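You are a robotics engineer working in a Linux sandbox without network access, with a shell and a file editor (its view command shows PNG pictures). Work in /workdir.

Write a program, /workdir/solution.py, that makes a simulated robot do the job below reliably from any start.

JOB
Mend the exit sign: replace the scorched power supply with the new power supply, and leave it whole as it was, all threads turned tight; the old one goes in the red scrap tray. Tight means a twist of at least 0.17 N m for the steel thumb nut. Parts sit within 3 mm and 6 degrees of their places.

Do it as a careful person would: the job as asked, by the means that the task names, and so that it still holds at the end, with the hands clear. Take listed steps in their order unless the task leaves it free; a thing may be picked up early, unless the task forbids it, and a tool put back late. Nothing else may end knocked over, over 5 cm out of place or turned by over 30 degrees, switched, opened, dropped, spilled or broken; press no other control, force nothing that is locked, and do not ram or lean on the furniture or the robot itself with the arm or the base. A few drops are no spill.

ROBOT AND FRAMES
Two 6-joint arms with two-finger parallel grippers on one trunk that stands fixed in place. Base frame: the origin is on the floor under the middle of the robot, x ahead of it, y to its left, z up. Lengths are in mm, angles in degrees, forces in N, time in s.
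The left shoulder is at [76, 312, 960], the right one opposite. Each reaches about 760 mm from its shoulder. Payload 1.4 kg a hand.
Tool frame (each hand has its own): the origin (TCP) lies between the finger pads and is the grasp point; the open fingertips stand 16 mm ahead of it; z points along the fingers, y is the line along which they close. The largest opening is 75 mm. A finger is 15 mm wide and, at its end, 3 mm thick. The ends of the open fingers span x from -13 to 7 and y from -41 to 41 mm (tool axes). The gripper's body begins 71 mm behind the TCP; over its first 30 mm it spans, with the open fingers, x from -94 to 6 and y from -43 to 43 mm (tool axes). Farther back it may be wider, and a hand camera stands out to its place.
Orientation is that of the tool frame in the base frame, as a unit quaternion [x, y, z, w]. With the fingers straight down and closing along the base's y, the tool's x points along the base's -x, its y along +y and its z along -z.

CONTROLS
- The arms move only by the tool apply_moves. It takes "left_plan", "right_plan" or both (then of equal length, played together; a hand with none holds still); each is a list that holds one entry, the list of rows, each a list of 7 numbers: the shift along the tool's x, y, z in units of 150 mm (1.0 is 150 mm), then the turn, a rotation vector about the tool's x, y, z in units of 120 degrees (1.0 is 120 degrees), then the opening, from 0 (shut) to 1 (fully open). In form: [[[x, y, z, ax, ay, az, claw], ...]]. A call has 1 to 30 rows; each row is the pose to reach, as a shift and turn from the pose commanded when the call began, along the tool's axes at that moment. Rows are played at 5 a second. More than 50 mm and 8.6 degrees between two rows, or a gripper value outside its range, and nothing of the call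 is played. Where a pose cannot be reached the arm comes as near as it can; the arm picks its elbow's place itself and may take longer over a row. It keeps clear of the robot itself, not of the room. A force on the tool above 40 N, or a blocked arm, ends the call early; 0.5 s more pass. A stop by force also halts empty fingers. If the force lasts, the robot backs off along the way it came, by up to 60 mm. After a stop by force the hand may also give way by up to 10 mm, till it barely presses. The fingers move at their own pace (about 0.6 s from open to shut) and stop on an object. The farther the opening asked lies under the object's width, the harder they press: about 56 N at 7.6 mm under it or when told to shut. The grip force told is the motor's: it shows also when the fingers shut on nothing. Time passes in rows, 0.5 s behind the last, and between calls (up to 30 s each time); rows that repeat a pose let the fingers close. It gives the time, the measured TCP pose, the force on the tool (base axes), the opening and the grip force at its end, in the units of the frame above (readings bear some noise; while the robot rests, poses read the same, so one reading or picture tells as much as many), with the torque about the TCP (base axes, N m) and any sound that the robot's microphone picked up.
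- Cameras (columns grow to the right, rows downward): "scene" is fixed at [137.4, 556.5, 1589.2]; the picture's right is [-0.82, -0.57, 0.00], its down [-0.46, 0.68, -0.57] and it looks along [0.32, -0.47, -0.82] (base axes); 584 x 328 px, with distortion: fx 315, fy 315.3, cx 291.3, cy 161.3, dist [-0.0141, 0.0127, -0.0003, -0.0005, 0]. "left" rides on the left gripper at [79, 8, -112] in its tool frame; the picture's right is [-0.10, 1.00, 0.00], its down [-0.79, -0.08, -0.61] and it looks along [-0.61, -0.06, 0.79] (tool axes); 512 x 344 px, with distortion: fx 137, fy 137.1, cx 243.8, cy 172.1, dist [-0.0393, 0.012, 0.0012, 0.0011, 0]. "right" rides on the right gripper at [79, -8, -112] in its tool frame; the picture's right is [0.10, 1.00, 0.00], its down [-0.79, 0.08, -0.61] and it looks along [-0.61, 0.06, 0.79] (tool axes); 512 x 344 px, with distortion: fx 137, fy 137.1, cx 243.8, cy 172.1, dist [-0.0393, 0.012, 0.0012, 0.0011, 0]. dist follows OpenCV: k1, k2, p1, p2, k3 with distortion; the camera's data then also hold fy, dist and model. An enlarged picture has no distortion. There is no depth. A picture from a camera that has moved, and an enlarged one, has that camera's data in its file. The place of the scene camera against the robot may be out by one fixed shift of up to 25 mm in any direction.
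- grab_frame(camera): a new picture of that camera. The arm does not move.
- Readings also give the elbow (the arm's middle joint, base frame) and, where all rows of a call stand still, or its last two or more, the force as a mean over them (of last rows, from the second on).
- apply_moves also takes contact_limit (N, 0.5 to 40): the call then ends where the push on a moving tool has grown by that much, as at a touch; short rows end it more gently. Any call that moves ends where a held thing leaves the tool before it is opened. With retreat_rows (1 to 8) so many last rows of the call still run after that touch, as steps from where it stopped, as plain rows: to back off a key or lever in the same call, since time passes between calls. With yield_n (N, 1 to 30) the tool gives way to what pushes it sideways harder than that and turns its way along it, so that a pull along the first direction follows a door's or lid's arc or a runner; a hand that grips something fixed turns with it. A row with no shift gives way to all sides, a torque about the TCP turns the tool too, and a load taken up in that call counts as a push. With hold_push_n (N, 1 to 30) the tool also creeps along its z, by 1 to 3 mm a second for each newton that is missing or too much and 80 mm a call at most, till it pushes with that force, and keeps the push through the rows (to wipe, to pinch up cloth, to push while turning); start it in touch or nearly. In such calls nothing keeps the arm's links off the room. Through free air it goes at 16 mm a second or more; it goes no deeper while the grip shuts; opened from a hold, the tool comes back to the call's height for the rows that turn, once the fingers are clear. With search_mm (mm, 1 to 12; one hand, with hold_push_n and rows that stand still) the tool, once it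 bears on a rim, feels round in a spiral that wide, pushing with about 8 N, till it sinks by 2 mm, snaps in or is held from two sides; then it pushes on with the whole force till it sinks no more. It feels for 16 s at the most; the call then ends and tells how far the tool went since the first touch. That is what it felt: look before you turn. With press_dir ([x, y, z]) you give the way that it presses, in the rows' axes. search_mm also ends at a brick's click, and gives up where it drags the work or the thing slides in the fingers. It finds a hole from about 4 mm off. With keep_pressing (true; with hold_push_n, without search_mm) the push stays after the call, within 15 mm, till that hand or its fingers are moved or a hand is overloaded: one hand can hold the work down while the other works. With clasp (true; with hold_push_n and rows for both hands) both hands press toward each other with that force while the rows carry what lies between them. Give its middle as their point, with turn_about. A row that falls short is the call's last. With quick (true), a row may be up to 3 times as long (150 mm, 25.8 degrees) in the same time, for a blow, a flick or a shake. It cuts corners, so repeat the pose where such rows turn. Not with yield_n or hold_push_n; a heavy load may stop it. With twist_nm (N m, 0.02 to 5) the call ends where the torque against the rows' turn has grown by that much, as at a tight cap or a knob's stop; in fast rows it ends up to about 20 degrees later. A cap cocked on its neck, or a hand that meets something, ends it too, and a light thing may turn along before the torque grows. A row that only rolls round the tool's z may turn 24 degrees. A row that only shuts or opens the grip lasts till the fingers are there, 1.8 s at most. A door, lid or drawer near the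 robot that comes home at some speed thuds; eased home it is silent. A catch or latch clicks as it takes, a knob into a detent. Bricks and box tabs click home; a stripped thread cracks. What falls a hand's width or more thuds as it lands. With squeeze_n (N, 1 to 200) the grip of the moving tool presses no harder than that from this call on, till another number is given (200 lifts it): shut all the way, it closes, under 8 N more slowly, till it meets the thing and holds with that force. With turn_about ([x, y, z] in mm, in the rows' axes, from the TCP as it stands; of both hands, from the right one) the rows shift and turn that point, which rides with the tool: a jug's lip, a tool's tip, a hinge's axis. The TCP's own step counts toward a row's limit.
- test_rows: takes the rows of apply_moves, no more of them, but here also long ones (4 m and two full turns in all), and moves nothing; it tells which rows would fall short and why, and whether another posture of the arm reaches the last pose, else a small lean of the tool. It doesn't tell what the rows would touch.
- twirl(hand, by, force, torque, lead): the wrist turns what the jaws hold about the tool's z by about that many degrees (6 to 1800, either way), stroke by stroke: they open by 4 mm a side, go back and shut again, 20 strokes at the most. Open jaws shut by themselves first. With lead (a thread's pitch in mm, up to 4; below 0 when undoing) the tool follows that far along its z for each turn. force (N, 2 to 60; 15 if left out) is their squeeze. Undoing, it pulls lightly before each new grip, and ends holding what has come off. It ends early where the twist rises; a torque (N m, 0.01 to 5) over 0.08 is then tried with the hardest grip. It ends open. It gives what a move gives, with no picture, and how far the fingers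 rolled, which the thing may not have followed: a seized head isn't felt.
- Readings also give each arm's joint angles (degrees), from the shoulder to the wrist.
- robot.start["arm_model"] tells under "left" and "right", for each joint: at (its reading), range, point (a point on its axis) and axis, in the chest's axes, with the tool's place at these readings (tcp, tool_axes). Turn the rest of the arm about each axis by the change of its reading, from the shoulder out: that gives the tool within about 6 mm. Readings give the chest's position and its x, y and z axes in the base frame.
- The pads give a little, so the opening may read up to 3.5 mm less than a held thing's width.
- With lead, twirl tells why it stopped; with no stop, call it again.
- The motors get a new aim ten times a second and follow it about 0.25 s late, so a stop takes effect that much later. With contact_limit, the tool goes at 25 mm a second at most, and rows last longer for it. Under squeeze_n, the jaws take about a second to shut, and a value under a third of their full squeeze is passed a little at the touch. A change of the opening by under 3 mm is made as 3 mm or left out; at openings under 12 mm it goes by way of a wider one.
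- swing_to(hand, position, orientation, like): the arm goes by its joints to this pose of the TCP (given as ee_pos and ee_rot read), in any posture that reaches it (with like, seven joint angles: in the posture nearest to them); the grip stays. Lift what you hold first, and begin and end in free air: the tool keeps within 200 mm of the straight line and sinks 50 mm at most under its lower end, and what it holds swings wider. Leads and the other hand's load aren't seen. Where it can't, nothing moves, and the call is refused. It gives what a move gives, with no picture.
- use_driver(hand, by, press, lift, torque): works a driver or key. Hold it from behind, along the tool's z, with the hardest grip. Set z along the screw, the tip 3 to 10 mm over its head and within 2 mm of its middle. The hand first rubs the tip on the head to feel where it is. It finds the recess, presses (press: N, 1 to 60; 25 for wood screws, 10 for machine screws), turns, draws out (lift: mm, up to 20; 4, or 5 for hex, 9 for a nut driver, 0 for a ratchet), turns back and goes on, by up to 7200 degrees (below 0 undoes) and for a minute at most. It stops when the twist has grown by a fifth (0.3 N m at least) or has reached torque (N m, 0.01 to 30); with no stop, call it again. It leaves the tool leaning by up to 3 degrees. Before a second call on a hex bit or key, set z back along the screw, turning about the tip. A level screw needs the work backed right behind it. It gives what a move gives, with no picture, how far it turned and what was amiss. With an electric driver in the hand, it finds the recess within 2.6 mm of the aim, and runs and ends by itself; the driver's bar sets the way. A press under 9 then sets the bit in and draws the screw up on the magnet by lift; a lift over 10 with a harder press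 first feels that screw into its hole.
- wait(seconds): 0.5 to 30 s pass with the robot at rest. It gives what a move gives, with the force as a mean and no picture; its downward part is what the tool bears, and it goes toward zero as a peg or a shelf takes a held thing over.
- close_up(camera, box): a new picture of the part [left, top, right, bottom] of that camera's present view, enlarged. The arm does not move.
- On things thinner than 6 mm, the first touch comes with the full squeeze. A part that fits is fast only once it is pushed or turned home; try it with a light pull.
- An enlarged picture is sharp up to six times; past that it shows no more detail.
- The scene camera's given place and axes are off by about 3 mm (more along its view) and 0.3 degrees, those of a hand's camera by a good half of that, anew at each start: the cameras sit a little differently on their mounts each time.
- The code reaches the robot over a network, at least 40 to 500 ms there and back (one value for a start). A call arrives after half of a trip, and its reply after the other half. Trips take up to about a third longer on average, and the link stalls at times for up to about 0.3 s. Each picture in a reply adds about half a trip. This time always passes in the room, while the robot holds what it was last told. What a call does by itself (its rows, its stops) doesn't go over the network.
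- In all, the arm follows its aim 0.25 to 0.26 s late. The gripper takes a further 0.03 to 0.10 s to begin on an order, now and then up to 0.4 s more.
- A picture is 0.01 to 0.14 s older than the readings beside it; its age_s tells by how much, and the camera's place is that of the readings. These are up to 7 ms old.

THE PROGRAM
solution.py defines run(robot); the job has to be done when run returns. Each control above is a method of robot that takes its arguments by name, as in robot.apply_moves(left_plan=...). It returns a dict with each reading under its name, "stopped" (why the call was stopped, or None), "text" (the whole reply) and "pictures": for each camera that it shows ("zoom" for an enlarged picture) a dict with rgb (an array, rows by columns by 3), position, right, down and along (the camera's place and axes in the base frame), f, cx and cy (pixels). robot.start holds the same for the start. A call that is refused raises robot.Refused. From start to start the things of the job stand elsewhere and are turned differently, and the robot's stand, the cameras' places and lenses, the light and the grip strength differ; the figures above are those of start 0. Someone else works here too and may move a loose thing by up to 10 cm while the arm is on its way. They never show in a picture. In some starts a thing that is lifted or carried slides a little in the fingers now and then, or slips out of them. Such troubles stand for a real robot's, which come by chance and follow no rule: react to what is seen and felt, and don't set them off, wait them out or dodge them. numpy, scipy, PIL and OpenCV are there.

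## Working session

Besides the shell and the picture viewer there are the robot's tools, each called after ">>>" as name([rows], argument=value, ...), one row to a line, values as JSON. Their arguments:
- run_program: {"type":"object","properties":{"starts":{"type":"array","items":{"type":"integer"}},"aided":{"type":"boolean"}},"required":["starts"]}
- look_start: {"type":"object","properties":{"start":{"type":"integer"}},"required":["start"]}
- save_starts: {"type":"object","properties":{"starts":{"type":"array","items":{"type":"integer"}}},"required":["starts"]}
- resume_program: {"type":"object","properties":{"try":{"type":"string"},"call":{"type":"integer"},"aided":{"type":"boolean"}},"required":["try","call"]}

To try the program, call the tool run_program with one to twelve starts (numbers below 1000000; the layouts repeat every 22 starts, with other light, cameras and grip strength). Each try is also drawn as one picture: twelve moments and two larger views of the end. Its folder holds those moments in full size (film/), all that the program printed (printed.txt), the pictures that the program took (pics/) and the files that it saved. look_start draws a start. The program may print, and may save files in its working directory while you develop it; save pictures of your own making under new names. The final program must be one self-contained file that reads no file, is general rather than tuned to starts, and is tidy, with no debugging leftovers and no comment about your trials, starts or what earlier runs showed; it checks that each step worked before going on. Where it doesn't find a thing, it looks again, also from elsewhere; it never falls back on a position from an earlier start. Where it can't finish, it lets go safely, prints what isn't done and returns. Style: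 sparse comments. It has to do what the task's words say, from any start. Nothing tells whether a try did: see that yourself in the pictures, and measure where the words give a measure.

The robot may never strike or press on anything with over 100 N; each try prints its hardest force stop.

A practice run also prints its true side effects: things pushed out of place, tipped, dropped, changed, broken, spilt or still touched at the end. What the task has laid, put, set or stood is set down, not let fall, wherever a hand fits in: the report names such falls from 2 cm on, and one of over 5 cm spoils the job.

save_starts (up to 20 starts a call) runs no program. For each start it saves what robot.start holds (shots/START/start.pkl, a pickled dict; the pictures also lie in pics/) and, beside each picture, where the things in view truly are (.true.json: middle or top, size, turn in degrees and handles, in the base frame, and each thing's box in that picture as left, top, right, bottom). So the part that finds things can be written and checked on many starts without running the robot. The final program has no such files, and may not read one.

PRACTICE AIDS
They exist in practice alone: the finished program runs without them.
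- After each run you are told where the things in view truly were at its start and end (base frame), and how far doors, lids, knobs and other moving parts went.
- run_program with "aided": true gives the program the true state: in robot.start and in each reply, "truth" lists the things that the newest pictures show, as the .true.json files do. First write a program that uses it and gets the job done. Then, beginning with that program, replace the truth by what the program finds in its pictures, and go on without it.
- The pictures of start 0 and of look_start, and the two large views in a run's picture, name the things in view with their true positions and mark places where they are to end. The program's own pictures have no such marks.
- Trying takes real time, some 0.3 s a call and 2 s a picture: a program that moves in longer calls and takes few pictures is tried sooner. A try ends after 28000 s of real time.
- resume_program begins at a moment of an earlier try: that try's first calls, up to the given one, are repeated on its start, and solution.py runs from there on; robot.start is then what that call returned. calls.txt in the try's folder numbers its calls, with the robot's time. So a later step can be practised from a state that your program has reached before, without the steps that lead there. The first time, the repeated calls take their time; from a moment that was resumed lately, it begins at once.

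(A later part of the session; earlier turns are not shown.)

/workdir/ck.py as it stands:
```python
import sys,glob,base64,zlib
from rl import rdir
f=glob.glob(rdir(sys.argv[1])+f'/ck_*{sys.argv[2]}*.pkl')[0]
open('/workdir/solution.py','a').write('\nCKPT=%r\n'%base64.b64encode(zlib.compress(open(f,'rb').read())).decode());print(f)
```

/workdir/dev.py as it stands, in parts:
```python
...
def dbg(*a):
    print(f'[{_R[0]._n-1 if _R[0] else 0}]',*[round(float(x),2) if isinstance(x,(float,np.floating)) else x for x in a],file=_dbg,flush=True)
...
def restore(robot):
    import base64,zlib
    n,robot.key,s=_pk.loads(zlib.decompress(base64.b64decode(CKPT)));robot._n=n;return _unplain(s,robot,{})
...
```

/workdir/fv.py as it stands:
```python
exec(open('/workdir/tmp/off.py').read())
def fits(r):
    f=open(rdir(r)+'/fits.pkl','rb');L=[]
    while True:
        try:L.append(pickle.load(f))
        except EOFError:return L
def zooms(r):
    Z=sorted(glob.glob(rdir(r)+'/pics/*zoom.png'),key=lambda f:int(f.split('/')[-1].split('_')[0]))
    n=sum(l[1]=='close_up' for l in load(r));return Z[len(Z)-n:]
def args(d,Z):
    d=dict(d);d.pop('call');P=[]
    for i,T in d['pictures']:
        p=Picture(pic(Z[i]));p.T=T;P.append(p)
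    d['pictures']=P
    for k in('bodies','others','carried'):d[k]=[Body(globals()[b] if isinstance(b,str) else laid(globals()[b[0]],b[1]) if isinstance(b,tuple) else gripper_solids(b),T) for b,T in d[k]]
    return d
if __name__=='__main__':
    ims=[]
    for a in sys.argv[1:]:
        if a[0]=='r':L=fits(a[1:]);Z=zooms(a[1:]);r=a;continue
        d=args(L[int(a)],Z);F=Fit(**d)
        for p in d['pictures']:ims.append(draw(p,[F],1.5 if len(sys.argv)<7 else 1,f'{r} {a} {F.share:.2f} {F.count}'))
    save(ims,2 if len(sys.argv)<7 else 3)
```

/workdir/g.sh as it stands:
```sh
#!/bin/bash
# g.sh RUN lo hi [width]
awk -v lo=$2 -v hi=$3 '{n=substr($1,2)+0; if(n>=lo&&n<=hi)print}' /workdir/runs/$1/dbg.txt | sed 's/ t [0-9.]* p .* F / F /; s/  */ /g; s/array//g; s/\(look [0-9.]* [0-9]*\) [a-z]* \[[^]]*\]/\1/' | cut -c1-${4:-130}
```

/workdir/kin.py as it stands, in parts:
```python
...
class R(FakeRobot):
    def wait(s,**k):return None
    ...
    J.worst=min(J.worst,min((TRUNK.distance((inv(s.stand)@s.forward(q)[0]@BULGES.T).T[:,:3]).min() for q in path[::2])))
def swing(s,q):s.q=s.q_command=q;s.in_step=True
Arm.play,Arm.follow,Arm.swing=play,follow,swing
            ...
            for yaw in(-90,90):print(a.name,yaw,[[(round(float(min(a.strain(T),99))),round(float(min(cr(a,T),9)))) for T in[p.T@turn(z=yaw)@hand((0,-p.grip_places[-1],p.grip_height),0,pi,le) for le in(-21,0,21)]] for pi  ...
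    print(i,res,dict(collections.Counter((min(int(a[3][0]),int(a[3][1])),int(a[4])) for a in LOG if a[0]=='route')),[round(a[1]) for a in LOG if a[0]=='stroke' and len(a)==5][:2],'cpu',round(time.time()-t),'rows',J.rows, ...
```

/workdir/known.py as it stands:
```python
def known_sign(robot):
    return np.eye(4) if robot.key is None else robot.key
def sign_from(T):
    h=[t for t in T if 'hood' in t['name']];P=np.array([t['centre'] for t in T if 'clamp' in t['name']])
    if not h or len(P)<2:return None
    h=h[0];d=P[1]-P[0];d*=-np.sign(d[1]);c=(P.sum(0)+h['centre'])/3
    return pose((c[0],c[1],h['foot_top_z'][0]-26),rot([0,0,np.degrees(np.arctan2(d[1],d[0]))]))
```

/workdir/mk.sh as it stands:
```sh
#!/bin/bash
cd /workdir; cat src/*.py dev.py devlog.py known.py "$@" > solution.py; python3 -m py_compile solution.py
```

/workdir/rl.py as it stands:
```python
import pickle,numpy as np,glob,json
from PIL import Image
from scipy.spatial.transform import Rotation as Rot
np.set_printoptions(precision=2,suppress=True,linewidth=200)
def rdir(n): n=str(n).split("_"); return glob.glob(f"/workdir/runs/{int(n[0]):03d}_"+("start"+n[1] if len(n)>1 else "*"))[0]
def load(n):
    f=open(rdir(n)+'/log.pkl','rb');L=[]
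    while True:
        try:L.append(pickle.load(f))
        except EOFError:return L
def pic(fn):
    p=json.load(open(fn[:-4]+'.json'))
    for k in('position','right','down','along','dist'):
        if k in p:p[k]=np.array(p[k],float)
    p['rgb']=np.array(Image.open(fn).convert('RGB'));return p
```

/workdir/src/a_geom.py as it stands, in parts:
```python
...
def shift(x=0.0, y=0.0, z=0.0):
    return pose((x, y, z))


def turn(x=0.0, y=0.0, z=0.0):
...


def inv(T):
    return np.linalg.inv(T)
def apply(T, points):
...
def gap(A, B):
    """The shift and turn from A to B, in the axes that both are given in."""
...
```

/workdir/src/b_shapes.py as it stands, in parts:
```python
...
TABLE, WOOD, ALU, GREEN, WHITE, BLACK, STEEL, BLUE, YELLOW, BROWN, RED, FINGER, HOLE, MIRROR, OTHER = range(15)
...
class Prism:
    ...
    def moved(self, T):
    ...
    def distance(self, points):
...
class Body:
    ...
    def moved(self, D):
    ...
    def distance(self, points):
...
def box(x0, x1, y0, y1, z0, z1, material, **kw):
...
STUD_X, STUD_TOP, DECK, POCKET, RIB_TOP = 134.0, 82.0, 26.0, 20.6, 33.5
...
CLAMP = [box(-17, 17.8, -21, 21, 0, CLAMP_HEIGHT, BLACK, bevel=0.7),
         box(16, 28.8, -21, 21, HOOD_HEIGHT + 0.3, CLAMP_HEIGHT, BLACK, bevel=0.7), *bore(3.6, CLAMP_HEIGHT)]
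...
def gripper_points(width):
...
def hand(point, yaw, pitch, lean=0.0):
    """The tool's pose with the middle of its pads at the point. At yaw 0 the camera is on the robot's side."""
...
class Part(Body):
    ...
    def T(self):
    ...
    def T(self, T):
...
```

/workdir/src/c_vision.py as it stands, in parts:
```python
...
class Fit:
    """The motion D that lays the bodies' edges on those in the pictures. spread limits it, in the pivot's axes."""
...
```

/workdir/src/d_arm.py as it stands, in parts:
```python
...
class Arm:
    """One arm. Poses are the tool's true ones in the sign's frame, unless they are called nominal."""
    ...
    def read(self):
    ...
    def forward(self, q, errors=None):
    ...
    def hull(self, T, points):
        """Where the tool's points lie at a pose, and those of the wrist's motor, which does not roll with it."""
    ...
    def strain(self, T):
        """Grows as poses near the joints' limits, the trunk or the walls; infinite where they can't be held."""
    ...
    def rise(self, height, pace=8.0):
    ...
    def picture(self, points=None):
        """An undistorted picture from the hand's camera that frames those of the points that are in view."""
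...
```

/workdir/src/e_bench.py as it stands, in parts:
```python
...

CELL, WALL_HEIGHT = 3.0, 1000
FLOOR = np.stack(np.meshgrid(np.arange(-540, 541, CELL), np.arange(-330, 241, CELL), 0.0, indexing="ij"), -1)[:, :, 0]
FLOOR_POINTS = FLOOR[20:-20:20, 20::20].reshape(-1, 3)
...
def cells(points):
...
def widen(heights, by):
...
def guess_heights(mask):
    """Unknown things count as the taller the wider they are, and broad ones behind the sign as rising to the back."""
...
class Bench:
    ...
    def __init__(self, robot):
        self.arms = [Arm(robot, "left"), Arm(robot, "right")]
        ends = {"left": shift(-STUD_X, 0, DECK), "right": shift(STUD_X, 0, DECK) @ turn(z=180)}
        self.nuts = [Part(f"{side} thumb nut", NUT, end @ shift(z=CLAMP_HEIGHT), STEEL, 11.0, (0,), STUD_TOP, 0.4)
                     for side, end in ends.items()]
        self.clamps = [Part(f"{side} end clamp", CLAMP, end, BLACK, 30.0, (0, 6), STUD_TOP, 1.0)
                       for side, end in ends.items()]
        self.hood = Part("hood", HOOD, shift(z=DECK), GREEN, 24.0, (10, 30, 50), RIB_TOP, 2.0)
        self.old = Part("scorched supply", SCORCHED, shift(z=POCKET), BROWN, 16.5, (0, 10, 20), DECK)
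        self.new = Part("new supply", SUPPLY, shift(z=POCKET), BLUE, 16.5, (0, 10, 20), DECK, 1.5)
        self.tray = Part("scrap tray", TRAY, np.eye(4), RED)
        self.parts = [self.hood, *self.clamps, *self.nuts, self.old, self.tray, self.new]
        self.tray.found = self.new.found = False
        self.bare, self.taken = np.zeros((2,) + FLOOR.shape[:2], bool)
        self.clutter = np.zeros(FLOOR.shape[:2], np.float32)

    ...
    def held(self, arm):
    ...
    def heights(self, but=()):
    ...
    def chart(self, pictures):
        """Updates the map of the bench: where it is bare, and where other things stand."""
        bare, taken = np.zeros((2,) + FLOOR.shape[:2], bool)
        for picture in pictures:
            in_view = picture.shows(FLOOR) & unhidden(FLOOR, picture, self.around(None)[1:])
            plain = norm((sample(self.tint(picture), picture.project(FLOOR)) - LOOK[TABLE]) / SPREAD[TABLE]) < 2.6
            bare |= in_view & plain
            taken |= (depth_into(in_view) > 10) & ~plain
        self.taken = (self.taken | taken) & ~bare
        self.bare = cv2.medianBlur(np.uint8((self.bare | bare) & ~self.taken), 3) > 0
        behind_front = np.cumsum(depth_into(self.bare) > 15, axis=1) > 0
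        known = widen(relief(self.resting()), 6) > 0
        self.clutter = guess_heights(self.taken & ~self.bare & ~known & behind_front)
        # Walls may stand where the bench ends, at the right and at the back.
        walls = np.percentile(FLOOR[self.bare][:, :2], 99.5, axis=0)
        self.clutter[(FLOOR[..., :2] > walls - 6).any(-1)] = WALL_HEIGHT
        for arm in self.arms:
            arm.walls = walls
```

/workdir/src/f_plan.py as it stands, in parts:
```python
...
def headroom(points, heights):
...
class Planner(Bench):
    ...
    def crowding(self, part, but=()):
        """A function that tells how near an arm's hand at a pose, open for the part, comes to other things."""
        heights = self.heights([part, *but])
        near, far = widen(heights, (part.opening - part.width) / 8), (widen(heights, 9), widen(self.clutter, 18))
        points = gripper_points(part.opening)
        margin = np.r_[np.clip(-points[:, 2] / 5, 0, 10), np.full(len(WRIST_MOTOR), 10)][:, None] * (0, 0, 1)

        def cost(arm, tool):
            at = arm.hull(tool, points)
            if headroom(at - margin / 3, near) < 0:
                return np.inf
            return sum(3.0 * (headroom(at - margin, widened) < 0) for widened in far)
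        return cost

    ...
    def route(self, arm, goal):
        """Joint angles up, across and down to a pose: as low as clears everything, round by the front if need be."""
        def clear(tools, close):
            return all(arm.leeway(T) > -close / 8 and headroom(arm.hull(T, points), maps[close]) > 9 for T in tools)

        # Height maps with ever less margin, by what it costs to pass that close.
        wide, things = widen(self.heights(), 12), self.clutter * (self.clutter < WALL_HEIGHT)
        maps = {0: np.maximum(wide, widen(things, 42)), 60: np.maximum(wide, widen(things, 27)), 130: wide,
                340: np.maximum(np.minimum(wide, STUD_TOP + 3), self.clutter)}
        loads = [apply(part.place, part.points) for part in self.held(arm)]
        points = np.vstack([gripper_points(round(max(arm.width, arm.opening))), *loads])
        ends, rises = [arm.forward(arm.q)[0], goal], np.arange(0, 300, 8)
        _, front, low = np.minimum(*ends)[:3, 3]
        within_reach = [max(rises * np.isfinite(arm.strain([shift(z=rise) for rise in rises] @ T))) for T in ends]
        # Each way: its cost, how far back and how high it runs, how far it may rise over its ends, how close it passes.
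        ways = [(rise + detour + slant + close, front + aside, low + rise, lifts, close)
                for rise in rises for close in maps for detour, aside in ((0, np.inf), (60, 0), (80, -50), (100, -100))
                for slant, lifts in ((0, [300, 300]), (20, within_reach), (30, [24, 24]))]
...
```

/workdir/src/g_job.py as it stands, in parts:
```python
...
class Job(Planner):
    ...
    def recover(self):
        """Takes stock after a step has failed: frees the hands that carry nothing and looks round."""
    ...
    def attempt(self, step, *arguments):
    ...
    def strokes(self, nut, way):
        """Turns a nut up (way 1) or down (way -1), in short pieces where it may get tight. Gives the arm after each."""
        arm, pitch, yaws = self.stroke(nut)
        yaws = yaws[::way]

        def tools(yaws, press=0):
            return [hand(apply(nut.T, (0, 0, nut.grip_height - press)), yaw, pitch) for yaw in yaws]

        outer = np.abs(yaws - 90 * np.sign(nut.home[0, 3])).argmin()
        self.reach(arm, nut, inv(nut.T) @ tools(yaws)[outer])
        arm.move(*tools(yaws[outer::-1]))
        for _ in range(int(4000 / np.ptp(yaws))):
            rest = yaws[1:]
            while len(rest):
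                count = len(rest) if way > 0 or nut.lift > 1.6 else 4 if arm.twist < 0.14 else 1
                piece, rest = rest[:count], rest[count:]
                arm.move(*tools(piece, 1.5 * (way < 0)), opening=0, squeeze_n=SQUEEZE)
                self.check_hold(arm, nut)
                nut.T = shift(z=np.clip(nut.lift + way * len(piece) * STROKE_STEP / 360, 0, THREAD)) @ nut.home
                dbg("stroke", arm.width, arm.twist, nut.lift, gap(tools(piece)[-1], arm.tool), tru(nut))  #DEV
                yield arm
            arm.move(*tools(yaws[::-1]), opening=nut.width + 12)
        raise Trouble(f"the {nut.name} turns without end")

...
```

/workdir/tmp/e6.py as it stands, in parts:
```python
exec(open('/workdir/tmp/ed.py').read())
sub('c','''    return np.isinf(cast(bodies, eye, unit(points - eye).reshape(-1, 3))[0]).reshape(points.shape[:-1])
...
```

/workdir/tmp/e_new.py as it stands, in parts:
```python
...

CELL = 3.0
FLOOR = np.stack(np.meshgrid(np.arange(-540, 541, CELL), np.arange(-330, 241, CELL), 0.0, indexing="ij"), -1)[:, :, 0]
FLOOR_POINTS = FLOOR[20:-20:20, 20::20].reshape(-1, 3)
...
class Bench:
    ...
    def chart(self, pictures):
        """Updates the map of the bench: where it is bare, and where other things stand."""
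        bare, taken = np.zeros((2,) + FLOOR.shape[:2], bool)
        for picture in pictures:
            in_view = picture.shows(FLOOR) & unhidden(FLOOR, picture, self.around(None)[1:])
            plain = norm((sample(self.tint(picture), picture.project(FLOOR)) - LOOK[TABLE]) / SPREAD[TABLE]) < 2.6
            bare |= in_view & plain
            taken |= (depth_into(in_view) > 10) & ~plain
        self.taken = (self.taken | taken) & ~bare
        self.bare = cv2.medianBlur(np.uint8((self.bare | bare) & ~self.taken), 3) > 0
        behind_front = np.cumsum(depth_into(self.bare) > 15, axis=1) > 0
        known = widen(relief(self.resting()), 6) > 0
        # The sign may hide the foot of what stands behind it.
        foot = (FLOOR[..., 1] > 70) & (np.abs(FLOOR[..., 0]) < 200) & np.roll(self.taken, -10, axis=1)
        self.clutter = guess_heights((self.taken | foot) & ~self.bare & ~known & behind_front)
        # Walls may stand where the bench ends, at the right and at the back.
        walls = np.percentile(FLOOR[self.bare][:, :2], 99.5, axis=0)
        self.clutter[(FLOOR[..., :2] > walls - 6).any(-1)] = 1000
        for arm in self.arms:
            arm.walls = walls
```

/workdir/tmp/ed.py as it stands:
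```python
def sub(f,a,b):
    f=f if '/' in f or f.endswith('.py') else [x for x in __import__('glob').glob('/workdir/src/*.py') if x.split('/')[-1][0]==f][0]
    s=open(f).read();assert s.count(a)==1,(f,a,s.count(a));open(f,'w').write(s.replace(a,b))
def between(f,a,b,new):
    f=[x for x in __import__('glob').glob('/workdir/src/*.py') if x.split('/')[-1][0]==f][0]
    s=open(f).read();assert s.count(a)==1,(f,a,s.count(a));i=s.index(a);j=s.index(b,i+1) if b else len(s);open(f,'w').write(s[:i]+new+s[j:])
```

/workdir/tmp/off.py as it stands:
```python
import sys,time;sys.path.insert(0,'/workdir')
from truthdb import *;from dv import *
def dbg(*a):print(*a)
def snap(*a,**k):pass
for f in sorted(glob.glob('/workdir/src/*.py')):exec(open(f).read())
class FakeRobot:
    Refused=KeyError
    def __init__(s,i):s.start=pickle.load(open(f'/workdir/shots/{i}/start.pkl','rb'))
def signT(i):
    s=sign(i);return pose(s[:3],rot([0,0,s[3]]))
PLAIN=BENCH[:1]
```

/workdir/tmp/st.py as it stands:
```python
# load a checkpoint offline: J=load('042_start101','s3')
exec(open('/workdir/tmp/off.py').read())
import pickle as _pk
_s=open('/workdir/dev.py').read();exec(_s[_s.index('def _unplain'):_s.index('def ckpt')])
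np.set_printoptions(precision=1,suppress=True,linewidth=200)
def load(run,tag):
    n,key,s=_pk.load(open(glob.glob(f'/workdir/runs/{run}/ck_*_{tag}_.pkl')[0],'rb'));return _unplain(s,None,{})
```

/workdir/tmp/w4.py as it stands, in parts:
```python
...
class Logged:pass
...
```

```bash
cd /workdir && cat > tmp/cy.py <<'E'
exec(open('/workdir/fv.py').read().split("if __name__")[0])
import re
for r in sys.argv[1:]:
    L=fits(r);Z=zooms(r);on=False;o=[]
    for l in open(rdir(r)+'/dbg.txt'):
        if 'DONE put in the right end clamp' in l:on=True
        if on and 'DONE' in l:o.append('|'+' '.join(l.split()[2:5]))
        m=re.match(r'\[(\d+)\]\s+fit(\d+) look (\S+) \d+ (\w+)',l)
        if on and m and float(m[3])>.7:
            d=args(L[int(m[2])],Z);F=Fit(**d);p=d['pictures'][0];p.T=inv(F.D)@p.T
            H=shift(STUD_X,0,DECK)@turn(z=180) if m[4]=='right' else shift(-STUD_X,0,DECK)
            G=Fit([p],[Body(CLAMP,H)],H,(.7,.7,.5,.5,.5,5),4,d['bodies']+[b.moved(inv(F.D)) for b in d['others']]+[b for b in d['carried'] if b.solids is not CLAMP])
            o.append(f'{m[1]}{m[4][0]}:{gap(H,G.D@H)[5]:.1f}')
    print(r,*o)
E
python3 tmp/cy.py 51_128 51_129 51_130 43_102
```

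```text
51_128 |put in the 251r:0.3 253r:0.2 257r:0.2 260r:0.3 262r:0.3 264r:0.4 267r:0.5 |put on the 269r:0.6 271r:0.7 |tighten the right 328l:0.2 330l:0.0 334l:0.3 337l:0.5 340l:0.4 |put on the 342l:0.4 344l:0.3 |tighten the left 397l:0.6 398r:3.1 |clear the hands
51_129 |put in the 294r:0.3 296r:1.6 298r:1.7 302r:0.5 305r:0.4 307r:0.5 309r:0.5 312r:0.6 |put on the 314r:0.6 316r:0.6 318r:0.6 |tighten the right 376l:-0.8 378l:0.5 382l:-0.4 385l:-0.3 387l:-0.3 389l:-0.1 392l:-0.3 |put on the 394l:-0.3 396l:-0.1 |tighten the left 448l:0.1 449r:2.5 |clear the hands
51_130 |put in the 226r:0.3 228r:0.2 232r:0.2 235r:0.2 237r:0.1 239r:0.1 241r:0.1 243r:0.0 246r:0.2 |put on the 248r:0.2 250r:0.3 |tighten the right 308l:-1.5 310l:-0.9 314l:0.2 317l:-0.2 320l:-0.1 |put on the 322l:0.1 324l:0.1 |tighten the left 382l:1.3 383r:0.2 |clear the hands
43_102 |put in the 250r:-0.2 252r:-0.3 256r:0.3 259r:0.4 262r:0.3 |put on the 264r:0.3 266r:0.3 |tighten the right 323l:-1.3 325l:0.0 329l:-0.1 332l:-0.0 334l:-0.1 336l:0.4 339l:-0.1 |put on the 341l:-0.1 343l:0.1 |tighten the left 395l:-0.1 396r:2.7 |clear the hands
```

```bash
cd /workdir && cat > ex10.py <<'E'
def run(robot):
    robot=Logged(robot);J=restore(robot);arm=J.arms[1];mv=Arm.move
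    for p in J.parts:p.missed_at=[]
    def move(s,*a,**k):
        mv(s,*a,**k);s.picture(apply(J.clamps[1].T,J.clamps[1].points))
        c=min([t for t in robot.truth if 'clamp' in t['name']],key=lambda t:t['centre'][1])
        dbg('CY',k.get('opening'),J.nuts[1].lift,c['yaw'],s.twist,s.reply['right_contact_force'])
    Arm.move=move
    J.attempt(J.screw_down,J.nuts[1]);robot.wait(seconds=30);arm.rise(5);print('done')
E
./mk.sh ex10.py && python3 ck.py 51_128 s12
```

```text
/workdir/runs/051_start128/ck_267_s12_.pkl
```

>>> resume_program(try="051_start128", call=267, aided=true)

```text
start 128: the program ran to its end; ended at 1229 s after 115 calls; force stops 0; side effects: none; picture: runs/052_start128/film.png
truly, at the start (base frame, mm): green sign hood middle [527.0, 93.0, 777.0], turned -88.0 degrees; black end clamp middle [522.0, 220.0, 780.0], turned -88.0 degrees; black end clamp middle [532.0, -35.0, 780.0], turned 92.0 degrees; new power supply middle [608.0, 331.0, 745.0], turned -102.0 degrees; steel thumb nut middle [522.0, 226.0, 808.0], turned -88.0 degrees; steel thumb nut middle [532.0, -41.0, 808.0], turned -88.0 degrees; scrap tray top [492.0, -184.0, 737.0], turned -78.0 degrees; blue plug lead middle [390.0, 520.0, 736.0]; red plug lead middle [386.0, 635.0, 736.0]; blue barrel plug middle [478.0, 490.0, 740.0], turned -88.0 degrees; blue barrel plug middle [475.0, 556.0, 740.0], turned -88.0 degrees; red scrap tray middle [492.0, -184.0, 748.0], turned -78.0 degrees; red barrel plug middle [474.0, 605.0, 740.0], turned -88.0 degrees; red barrel plug middle [471.0, 671.0, 740.0], turned -88.0 degrees; exit sign leaflet middle [671.0, 51.0, 882.0], turned -85.0 degrees
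truly, at the end (base frame, mm): green sign hood middle [527.0, 93.0, 777.0], turned -88.0 degrees; black end clamp middle [521.0, 221.0, 780.0], turned -88.0 degrees; black end clamp middle [531.0, -36.0, 780.0], turned 95.0 degrees; new power supply middle [527.0, 93.0, 766.0], turned -88.0 degrees; steel thumb nut middle [511.0, 307.0, 741.0], turned 176.0 degrees; steel thumb nut middle [532.0, -41.0, 808.0], turned -104.0 degrees; scorched power supply middle [491.0, -186.0, 749.0], turned 87.0 degrees; scrap tray top [492.0, -184.0, 737.0], turned -78.0 degrees; exit sign leaflet middle [676.0, 50.0, 882.0], turned -87.0 degrees; red scrap tray middle [492.0, -184.0, 748.0], turned -78.0 degrees; blue plug lead middle [390.0, 520.0, 736.0]; blue barrel plug middle [478.0, 490.0, 740.0], turned -88.0 degrees
done
```

```bash
cd /workdir && r=$(ls runs | tail -1); echo $r; grep CY runs/$r/dbg.txt | awk '{printf "%s/%s/%s/%s  ",$3,$4,$5,$6}'
```

```text
052_start128
None/5.82/93.0/0.0  None/5.73/93.0/0.02  0/5.73/93.0/0.05  36.02/5.34/93.0/0.01  0/5.34/93.0/0.02  36.02/4.96/93.0/-0.02  0/4.96/93.0/0.11  36.02/4.57/93.0/-0.05  0/4.57/93.0/0.04  36.02/4.18/93.0/-0.03  0/4.18/93.0/0.04  36.02/3.79/93.0/0.0  0/3.79/93.0/0.1  36.02/3.4/93.0/0.02  0/3.4/93.0/0.02  36.02/3.01/93.0/-0.02  0/3.01/93.0/0.07  36.02/2.62/93.0/-0.01  0/2.62/93.0/0.01  36.02/2.23/93.0/-0.03  0/2.23/93.0/0.06  36.02/1.84/94.0/0.0  0/1.84/94.0/0.03  36.02/1.46/94.0/-0.01  0/1.46/94.0/0.02  0/1.38/94.0/0.04  0/1.3/94.0/0.04  0/1.22/94.0/0.04  0/1.14/94.0/0.06  36.02/1.07/94.0/-0.04  0/1.07/94.0/0.02  0/0.99/94.0/0.06  0/0.91/94.0/-0.01  0/0.83/94.0/0.03  0/0.76/94.0/0.0  36.02/0.68/95.0/-0.01  0/0.68/95.0/0.02  0/0.6/95.0/0.03  0/0.52/95.0/0.04  0/0.44/95.0/0.07  0/0.37/95.0/0.06  36.02/0.29/95.0/-0.02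  0/0.29/95.0/0.01  0/0.21/95.0/0.07  0/0.13/95.0/0.06  0/0.06/95.0/0.05  0/0.0/95.0/0.04  36.02/0.0/95.0/-0.06  0/0.0/95.0/0.02  0/0.0/95.0/0.02  0/0.0/95.0/0.02  0/0.0/95.0/0.03  0/0.0/95.0/0.45  46/0.0/95.0/-0.01  None/0.0/95.0/0.0  
```

```bash
cd /workdir && python3 - <<'E'
exec(open('tmp/ed.py').read())
sub('g','arm.move(*tools(yaws[::-1]), opening=nut.width + 12)','arm.move(*tools(yaws[:0:-1], -4), *tools(yaws[:1]), opening=nut.width + 12)')
sub('e','''        self.clutter = guess_heights(self.taken & ~self.bare & ~known & behind_front)
''','''        unknown = ~self.bare & ~known & behind_front
        self.clutter = guess_heights(self.taken & unknown)
        # The berth to keep where there is room allows for a foot that the sign hides.
        foot = (FLOOR[..., 1] > 70) & (np.abs(FLOOR[..., 0]) < 200) & (widen(np.uint8(self.taken), 42) > 0)
        self.berth = widen(guess_heights((self.taken | foot) & unknown), 15)
''')
sub('e','        self.clutter = np.zeros(FLOOR.shape[:2], np.float32)','        self.clutter, self.berth = np.zeros((2,) + FLOOR.shape[:2], np.float32)')
sub('e','any(-1)] = WALL_HEIGHT','any(-1)] = 1000')
sub('e','CELL, WALL_HEIGHT = 3.0, 1000\n','CELL = 3.0\n')
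between('f','''        wide, things = widen(self.heights(), 12)''','''        loads = [''','''        wide = widen(self.heights(), 12)
        maps = {0: np.maximum(wide, widen(self.berth, 18)), 100: np.maximum(wide, self.berth), 200: wide,
                400: np.maximum(np.minimum(wide, STUD_TOP + 3), self.clutter)}
''')
sub('f','-close / 8','-close / 10')
sub('f','''        near, far = widen(heights, (part.opening - part.width) / 8), (widen(heights, 9), widen(self.clutter, 18))
''','''        near = widen(heights, (part.opening - part.width) / 8)
        far = (3, widen(heights, 9)), (3, self.berth), (12, widen(self.clutter, 9)), (12, widen(self.clutter, 6))
''')
sub('f','sum(3.0 * (headroom(at - margin, widened) < 0) for widened in far)','sum(toll for toll, widened in far if headroom(at - margin, widened) < 0)')
s=open('kin.py').read()
s=s.replace("def swing(s,q)","""    if J.i in LF:
        for q in path:
            P=np.vstack([gripper_points(round(max(s.width,s.opening)))]+[apply(p.place,p.points) for p in J.held(s)]);d=LF[J.i].distance(s.hull(s.forward(q)[0],P)).min()
            if d<J.__dict__.get('lf',(99,))[0]:J.lf=(round(d),[f.name for f in __import__('traceback').extract_stack()[2:-1]][-3:],getattr(J.__dict__.get('cur'),'name',''))
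LF={i:Body([box(-210,210,-1,60,-152,152,OTHER)],shift(x,y,149)@turn(z=a)@turn(x=-19)) for i,(x,y,a) in {13:(-57,142,1),15:(-99,134,3),16:(62,131,-3),17:(-43,141,2),18:(47,142,3),19:(39,146,2),20:(87,150,-1),21:(-2,138,5),1:(17,145,1),2:(-106,137,3),3:(-86,158,-1),4:(108,125,2),5:(2,124,1),6:(-11,144,3),7:(-103,150,-1),8:(-35,151,-3),9:(102,132,3),10:(2,134,2),11:(95,123,0),12:(6,145,2),14:(-10,147,-1),0:(-58,153,0)}.items()}
def swing(s,q)""").replace("print(i,res,","print(i,res,J.__dict__.get('lf'),")
open('kin.py','w').write(s)
E
export OMP_NUM_THREADS=1 OPENBLAS_NUM_THREADS=1
(python3 kin.py 1 0 0 1 2 3 4 5 6 7 8 9 10 > tmp/k1.txt 2>&1 &  python3 kin.py 1 0 11 12 13 14 15 16 17 18 19 20 21 > tmp/k2.txt 2>&1; wait); cat tmp/k1.txt tmp/k2.txt | sed "s/(300, //g; s/'//g; s/cpu.*cost/cost/; s/zmax [0-9]*//" | cut -c1-160
```

```text
0 ok (60, [pick, reach, move], left thumb nut) {0): 37} [-167, -153] cost 14 legs 17  []
1 ok (42, [carry, set_down, move], right thumb nut) {0): 37} [-168, -165] cost 16 legs 17  []
2 ok (24, [pick, reach, move], new supply) {0): 35} [-167, -166] cost 7 legs 15  []
3 ok (44, [set_down, approach, travel], scorched supply) {0): 35} [-167, -165] cost 10 legs 15  []
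4 ok (35, [carry, seat, move], left end clamp) {0): 37} [-167, -167] cost 4 legs 15  []
5 ok (14, [pick, reach, move], new supply) {0): 39} [-167, -167] cost 23 legs 17  []
6 ok (27, [carry, set_down, move], left thumb nut) {0): 34, (64, 0): 1} [-166, -167] cost 7 legs 15  []
7 ok (48, [set_down, approach, travel], hood) {0): 39} [-167, -146] cost 15 legs 19  []
8 ok (48, [carry, set_down, move], right thumb nut) {0): 39} [-167, -168] cost 13 legs 17  []
9 ok (39, [strokes, strokes, move], left thumb nut) {0): 35} [-167, -168] cost 5 legs 15  []
10 ok (18, [carry, set_down, move], left thumb nut) {0): 33} [-167, -144] cost 8 legs 15  []
11 ok (31, [pick, reach, move], right thumb nut) {0): 37} [-168, -167] cost 3 legs 15  []
12 ok (34, [pick, reach, move], left thumb nut) {0): 35} [-167, -168] cost 4 legs 15  []
13 ok (33, [strokes, strokes, move], left thumb nut) {0): 28, 100): 1} [-123, -168] cost 7 legs 15  []
14 ok (35, [pick, reach, move], left thumb nut) {0): 37} [-167, -147] cost 11 legs 17  []
15 ok (26, [carry, set_down, move], right end clamp) {0): 37} [-167, -154] cost 10 legs 17  []
16 ok (38, [carry, set_down, move], right thumb nut) {0): 35} [-167, -167] cost 9 legs 15  []
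17 ok (25, [strokes, strokes, move], left thumb nut) {0): 28, 200): 1, 100): 2} [-138, -168] cost 16 legs 17  []
18 ok (-1, [pick, reach, move], new supply) {0): 37, 200): 2} [-167, -142] cost 30 legs 19  []
19 ok (42, [take, rise, move], left thumb nut) {0): 37} [-167, -131] cost 11 legs 17  []
20 ok (39, [set_down, approach, travel], hood) {0): 35} [-165, -167] cost 9 legs 15  []
21 ok (31, [carry, set_down, move], hood) {0): 39} [-167, -168] cost 13 legs 17  []
```

```bash
cd /workdir && cat > tmp/c18.py <<'E'
exec(open('/workdir/tmp/st.py').read())
J=load('051_start128','s7');J.chart([])
for p in J.parts:p.missed_at=[]
for y in range(132,60,-9):
    c=[cells(np.array([x,y,0])) for x in range(-186,-130,3)]
    print(y,''.join('.' if J.bare[k] else '#' if J.taken[k] else '?' for k in c),[int(J.clutter[k]) for k in c[::3]],[int(J.berth[k]) for k in c[::3]])
L=Body([box(-210,210,-1,60,-152,152,OTHER)],shift(47,141,149)@turn(z=3)@turn(x=-19));p=J.new;a=J.arms[0];cr=J.crowding(p)
for along in(0,20):
  for pi in (5,12,20,25,30):
    print(along,pi,[(round(float(min(a.strain(T)+a.strain(shift(z=42)@T),198)/2)),round(float(min(cr(a,T),99))),round(L.distance(a.hull(T,gripper_points(46))).min())) for T in[p.T@turn(z=-90)@hand((0,-along,p.grip_height),0,pi,le) for le in (0,7,14,21)]])
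E
python3 tmp/c18.py
```

```text
132 .........########## [0, 0, 81, 144, 135, 117, 114] [0, 162, 216, 252, 261, 261, 261]
123 .........########## [0, 0, 54, 117, 108, 90, 81] [5, 135, 189, 225, 234, 234, 234]
114 .........########## [0, 0, 27, 90, 81, 63, 54] [5, 108, 162, 198, 207, 207, 207]
105 ..........#####???? [0, 0, 0, 63, 54, 36, 27] [0, 81, 135, 171, 180, 180, 180]
96 ..........#???????? [0, 0, 0, 36, 27, 9, 0] [0, 54, 108, 144, 153, 153, 153]
87 ...........???????? [0, 0, 0, 9, 0, 0, 0] [0, 27, 81, 117, 126, 126, 126]
78 .............?????? [0, 0, 0, 0, 0, 0, 0] [0, 0, 54, 90, 99, 99, 99]
69 .............?????? [0, 0, 0, 0, 0, 0, 0] [0, 0, 27, 63, 72, 72, 72]
0 5 [(99, 99, -10), (0, 30, -1), (0, 18, 7), (0, 3, 13)]
0 12 [(99, 99, -7), (0, 30, 1), (0, 3, 10), (0, 3, 18)]
0 20 [(99, 99, -5), (9, 30, 6), (3, 99, 15), (3, 99, 23)]
0 25 [(99, 99, 3), (99, 99, 7), (7, 99, 18), (8, 99, 25)]
0 30 [(99, 99, 11), (99, 99, 15), (12, 99, 19), (99, 99, 30)]
20 5 [(99, 99, -6), (0, 99, -2), (0, 3, 8), (0, 18, 16)]
20 12 [(99, 99, 3), (2, 30, 6), (1, 99, 11), (2, 99, 21)]
20 20 [(99, 99, 14), (99, 99, 18), (6, 99, 21), (7, 99, 25)]
20 25 [(99, 99, 22), (99, 99, 26), (11, 99, 30), (13, 99, 34)]
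20 30 [(99, 99, 30), (99, 99, 34), (99, 99, 38), (99, 99, 42)]
```

```bash
cd /workdir && python3 - <<'E'
exec(open('tmp/ed.py').read())
sub('e','self.berth = widen(guess_heights((self.taken | foot) & unknown), 15)','self.berth = guess_heights((self.taken | foot) & unknown)')
sub('f','np.maximum(wide, widen(self.berth, 18)), 100: np.maximum(wide, self.berth), 200: wide,','np.maximum(wide, widen(self.berth, 33)), 100: np.maximum(wide, widen(self.berth, 15)), 200: wide,')
sub('f','far = (3, widen(heights, 9)), (3, self.berth), (12, widen(self.clutter, 9)), (12, widen(self.clutter, 6))','far = (3, widen(heights, 9)), (3, widen(self.berth, 15)), (20, self.berth), (12, widen(self.clutter, 6))')
E
export OMP_NUM_THREADS=1 OPENBLAS_NUM_THREADS=1; python3 tmp/c18.py | tail -10 | head -7
(python3 kin.py 1 0 18 5 10 2 > tmp/k1.txt 2>&1 &  python3 kin.py 1 0 13 17 4 > tmp/k2.txt 2>&1; wait); cat tmp/k1.txt tmp/k2.txt | sed "s/(300, //g; s/'//g; s/cpu.*cost/cost/; s/zmax [0-9]*//" | cut -c1-160
```

```text
0 5 [(99, 99, -10), (0, 38, -1), (0, 26, 7), (0, 3, 13)]
0 12 [(99, 99, -7), (0, 38, 1), (0, 23, 10), (0, 3, 18)]
0 20 [(99, 99, -5), (9, 18, 6), (3, 99, 15), (3, 99, 23)]
0 25 [(99, 99, 3), (99, 99, 7), (7, 99, 18), (8, 99, 25)]
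0 30 [(99, 99, 11), (99, 99, 15), (12, 99, 19), (99, 99, 30)]
20 5 [(99, 99, -6), (0, 99, -2), (0, 3, 8), (0, 6, 16)]
20 12 [(99, 99, 3), (2, 18, 6), (1, 99, 11), (2, 99, 21)]
18 ok (21, [reach, approach, travel], scorched supply) {0): 39} [-167, -142] cost 35 legs 19  []
5 ok (14, [pick, reach, move], new supply) {0): 39} [-167, -167] cost 23 legs 17  []
10 ok (18, [carry, set_down, move], left thumb nut) {0): 33} [-167, -144] cost 8 legs 15  []
2 ok (24, [pick, reach, move], new supply) {0): 35} [-167, -166] cost 7 legs 15  []
13 ok (33, [strokes, strokes, move], left thumb nut) {0): 26, 100): 3} [-123, -168] cost 7 legs 15  []
17 ok (38, [strokes, strokes, move], left thumb nut) {0): 29, 100): 2} [-135, -168] cost 16 legs 17  []
4 ok (35, [carry, seat, move], left end clamp) {0): 37} [-167, -167] cost 4 legs 15  []
```

```bash
cd /workdir && ./g.sh 051_start132 160 178 140 | grep -v "look\|label\|CKPT\|route" | head -14; cat > ex10.py <<'E'
def run(robot):
    robot=Logged(robot);J=restore(robot);J.chart([]);J.failed_holds=[]
    for p in J.parts:p.missed_at=[]
    n=J.nuts[1]
    if J.step==2:
        n.T=shift(z=14)@n.home;n.found=False;J.recover();J.attempt(J.take_off,n)
    else:
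        n.found=False;J.nuts[0].found=False;J.recover();J.attempt(J.put_in,n);J.attempt(J.screw_down,n)
    print('done')
E
./mk.sh ex10.py && python3 ck.py 51_125 s2
```

```text
[161] fit184 scorched supply 0.97 102 [-0.27 0.06 -0.21 0.06 0.05 0.02]
[161] reach scorched supply [-0.61 1.2 -0.61]
[164] arrived [-0.42 3.34 4.92 0.67 0.45 -0.27]
[165] fit193 scorched supply 0.82 52 [-0.69 -0.1 3.71 -1.11 6.66 -0.05]
[166] fit196 scrap tray 0.88 103 [ 1.46 0.44 -1.18 0.51 0.21 -0.33]
[167] down [ 0.35 -1.57 6.7 -0.45 0.08 -0.07] F [0.9, 0.3, 8.6] T [0.26, 0.2, 0.1] w 23.2 33.1 
[168] TROUBLE the place for the scorched supply is not free
[172] plan scorched supply 0.01 22 [('right', ([-4., 0., 22.]), 13, ([280., 2.]), -174, 96)]
[174] arrived [-1.34 1.84 1.16 0.13 0.28 -0.16]
[175] fit201 scorched supply 0.83 52 [ 1.6 0.38 -2.02 0.79 -6.04 -0.17]
[176] fit205 scrap tray 0.91 102 [-0.12 0. -0.06 0.06 0. -0.03]
[177] down [ 0.54 -0.93 1.89 0.07 -0.16 -0.13] F [0.8, -0.5, 4.1] T [0.07, 0.11, -0.01] w 23.2 33.3 
/workdir/runs/051_start125/ck_63_s2_.pkl
```

>>> resume_program(try="051_start125", call=108, aided=true)

```text
start 125: the program ran to its end; ended at 522 s after 27 calls; force stops 0; side effects: none; picture: runs/053_start125/film.png
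truly, at the start (base frame, mm): green sign hood middle [513.0, 83.0, 778.0], turned -85.0 degrees; black end clamp middle [503.0, 211.0, 780.0], turned -85.0 degrees; black end clamp middle [524.0, -44.0, 780.0], turned 95.0 degrees; new power supply middle [356.0, 85.0, 746.0], turned -24.0 degrees; steel thumb nut middle [503.0, 217.0, 808.0], turned -85.0 degrees; steel thumb nut middle [524.0, -50.0, 808.0], turned -85.0 degrees; scrap tray top [460.0, -173.0, 738.0], turned -107.0 degrees; blue plug lead middle [358.0, 504.0, 737.0]; red scrap tray middle [460.0, -173.0, 749.0], turned -107.0 degrees; red plug lead middle [349.0, 619.0, 737.0]; blue barrel plug middle [448.0, 478.0, 741.0], turned -85.0 degrees; blue barrel plug middle [442.0, 544.0, 741.0], turned -85.0 degrees; red barrel plug middle [438.0, 593.0, 741.0], turned -85.0 degrees; red barrel plug middle [433.0, 659.0, 741.0], turned -85.0 degrees
truly, at the end (base frame, mm): green sign hood middle [513.0, 83.0, 778.0], turned -85.0 degrees; black end clamp middle [503.0, 211.0, 780.0], turned -85.0 degrees; black end clamp middle [524.0, -45.0, 780.0], turned 94.0 degrees; new power supply middle [356.0, 85.0, 746.0], turned -24.0 degrees; steel thumb nut middle [372.0, -75.0, 741.0], turned 125.0 degrees; scrap tray top [460.0, -173.0, 738.0], turned -107.0 degrees; red scrap tray middle [460.0, -173.0, 749.0], turned -107.0 degrees; exit sign leaflet middle [639.0, 193.0, 883.0], turned -82.0 degrees; blue plug lead middle [358.0, 504.0, 737.0]; blue barrel plug middle [448.0, 478.0, 741.0], turned -85.0 degrees; blue barrel plug middle [442.0, 544.0, 741.0], turned -85.0 degrees
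done
```

```bash
cd /workdir && r=$(ls runs | tail -1); echo $r; ./g.sh $r 0 600 150 | grep "stud\|TROU\|find\|plan\| down "; ./mk.sh ex10.py && python3 ck.py 51_125 s11
```

```text
053_start125
[73] fit2 on stud 0.76 105 [-0.05 0.12 6.21 -0.06 0.07 -0. ]
[85] plan right thumb nut 2.75 22 [('right', ([-6., -1., 20.]), 25, ([ 144., -150.]), 120, 38)]
[88] down [ 0.9 -3.39 -1.16 -0.37 -0.27 0.09] F [-1.5, -2.3, 4.6] T [-0.07, 0.08, 0.04] w 23.8 32.1 
/workdir/runs/051_start125/ck_258_s11_.pkl
```

>>> resume_program(try="051_start125", call=258, aided=true)

```text
start 125: the program crashed; ended at 774 s after 3 calls; force stops 0; side effects: none; picture: runs/054_start125/film.png
truly, at the start (base frame, mm): green sign hood middle [513.0, 83.0, 778.0], turned -85.0 degrees; black end clamp middle [503.0, 211.0, 780.0], turned -85.0 degrees; black end clamp middle [524.0, -44.0, 780.0], turned 95.0 degrees; new power supply middle [356.0, 85.0, 746.0], turned -24.0 degrees; steel thumb nut middle [503.0, 217.0, 808.0], turned -85.0 degrees; steel thumb nut middle [524.0, -50.0, 808.0], turned -85.0 degrees; scrap tray top [460.0, -173.0, 738.0], turned -107.0 degrees; blue plug lead middle [358.0, 504.0, 737.0]; red scrap tray middle [460.0, -173.0, 749.0], turned -107.0 degrees; red plug lead middle [349.0, 619.0, 737.0]; blue barrel plug middle [448.0, 478.0, 741.0], turned -85.0 degrees; blue barrel plug middle [442.0, 544.0, 741.0], turned -85.0 degrees; red barrel plug middle [438.0, 593.0, 741.0], turned -85.0 degrees; red barrel plug middle [433.0, 659.0, 741.0], turned -85.0 degrees
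truly, at the end (base frame, mm): green sign hood middle [513.0, 83.0, 778.0], turned -85.0 degrees; black end clamp middle [502.0, 210.0, 780.0], turned -85.0 degrees; black end clamp middle [354.0, -95.0, 754.0], turned 79.0 degrees; new power supply middle [513.0, 91.0, 770.0], turned -85.0 degrees; steel thumb nut middle [488.0, 300.0, 741.0], turned 149.0 degrees; steel thumb nut middle [353.0, -101.0, 782.0], turned 23.0 degrees; scorched power supply middle [403.0, 79.0, 746.0], turned -132.0 degrees; scrap tray top [460.0, -173.0, 738.0], turned -107.0 degrees; exit sign leaflet middle [639.0, 193.0, 883.0], turned -82.0 degrees; red scrap tray middle [460.0, -173.0, 749.0], turned -107.0 degrees; blue barrel plug middle [448.0, 478.0, 741.0], turned -85.0 degrees; blue plug lead middle [358.0, 504.0, 737.0]; blue barrel plug middle [442.0, 544.0, 741.0], turned -85.0 degrees
Traceback (most recent call last):
  File "solution.py", line 1904, in run
    n.found=False;J.nuts[0].found=False;J.recover();J.attempt(J.put_in,n);J.attempt(J.screw_down,n)
                                        ~~~~~~~~~^^
  File "solution.py", line 1460, in recover
    self.survey()
    ~~~~~~~~~~~^^
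  File "solution.py", line 1429, in survey
    self.withdraw_all(free)
    ~~~~~~~~~~~~~~~~~^^^^^^
  File "solution.py", line 1392, in withdraw_all
    self.withdraw(arm)
    ~~~~~~~~~~~~~^^^^^
  File "solution.py", line 1388, in withdraw
    self.travel(arm, arm.forward(q)[0])
    ~~~~~~~~~~~^^^^^^^^^^^^^^^^^^^^^^^^
  File "solution.py", line 1405, in travel
    arm.follow(self.route(arm, goal))
               ~~~~~~~~~~^^^^^^^^^^^
  File "solution.py", line 1355, in route
    raise Trouble(f"the {arm.name} hand's way is blocked")
<run_path>.Trouble: the right hand's way is blocked
```

```bash
cd /workdir && r=$(ls runs | tail -1); echo $r; ./g.sh $r 0 900 150 | grep "stud\|TROU\|find\|plan\|tight \|seated" | sed 's/ thumb nut//' | head -40
```

```text
054_start125
```

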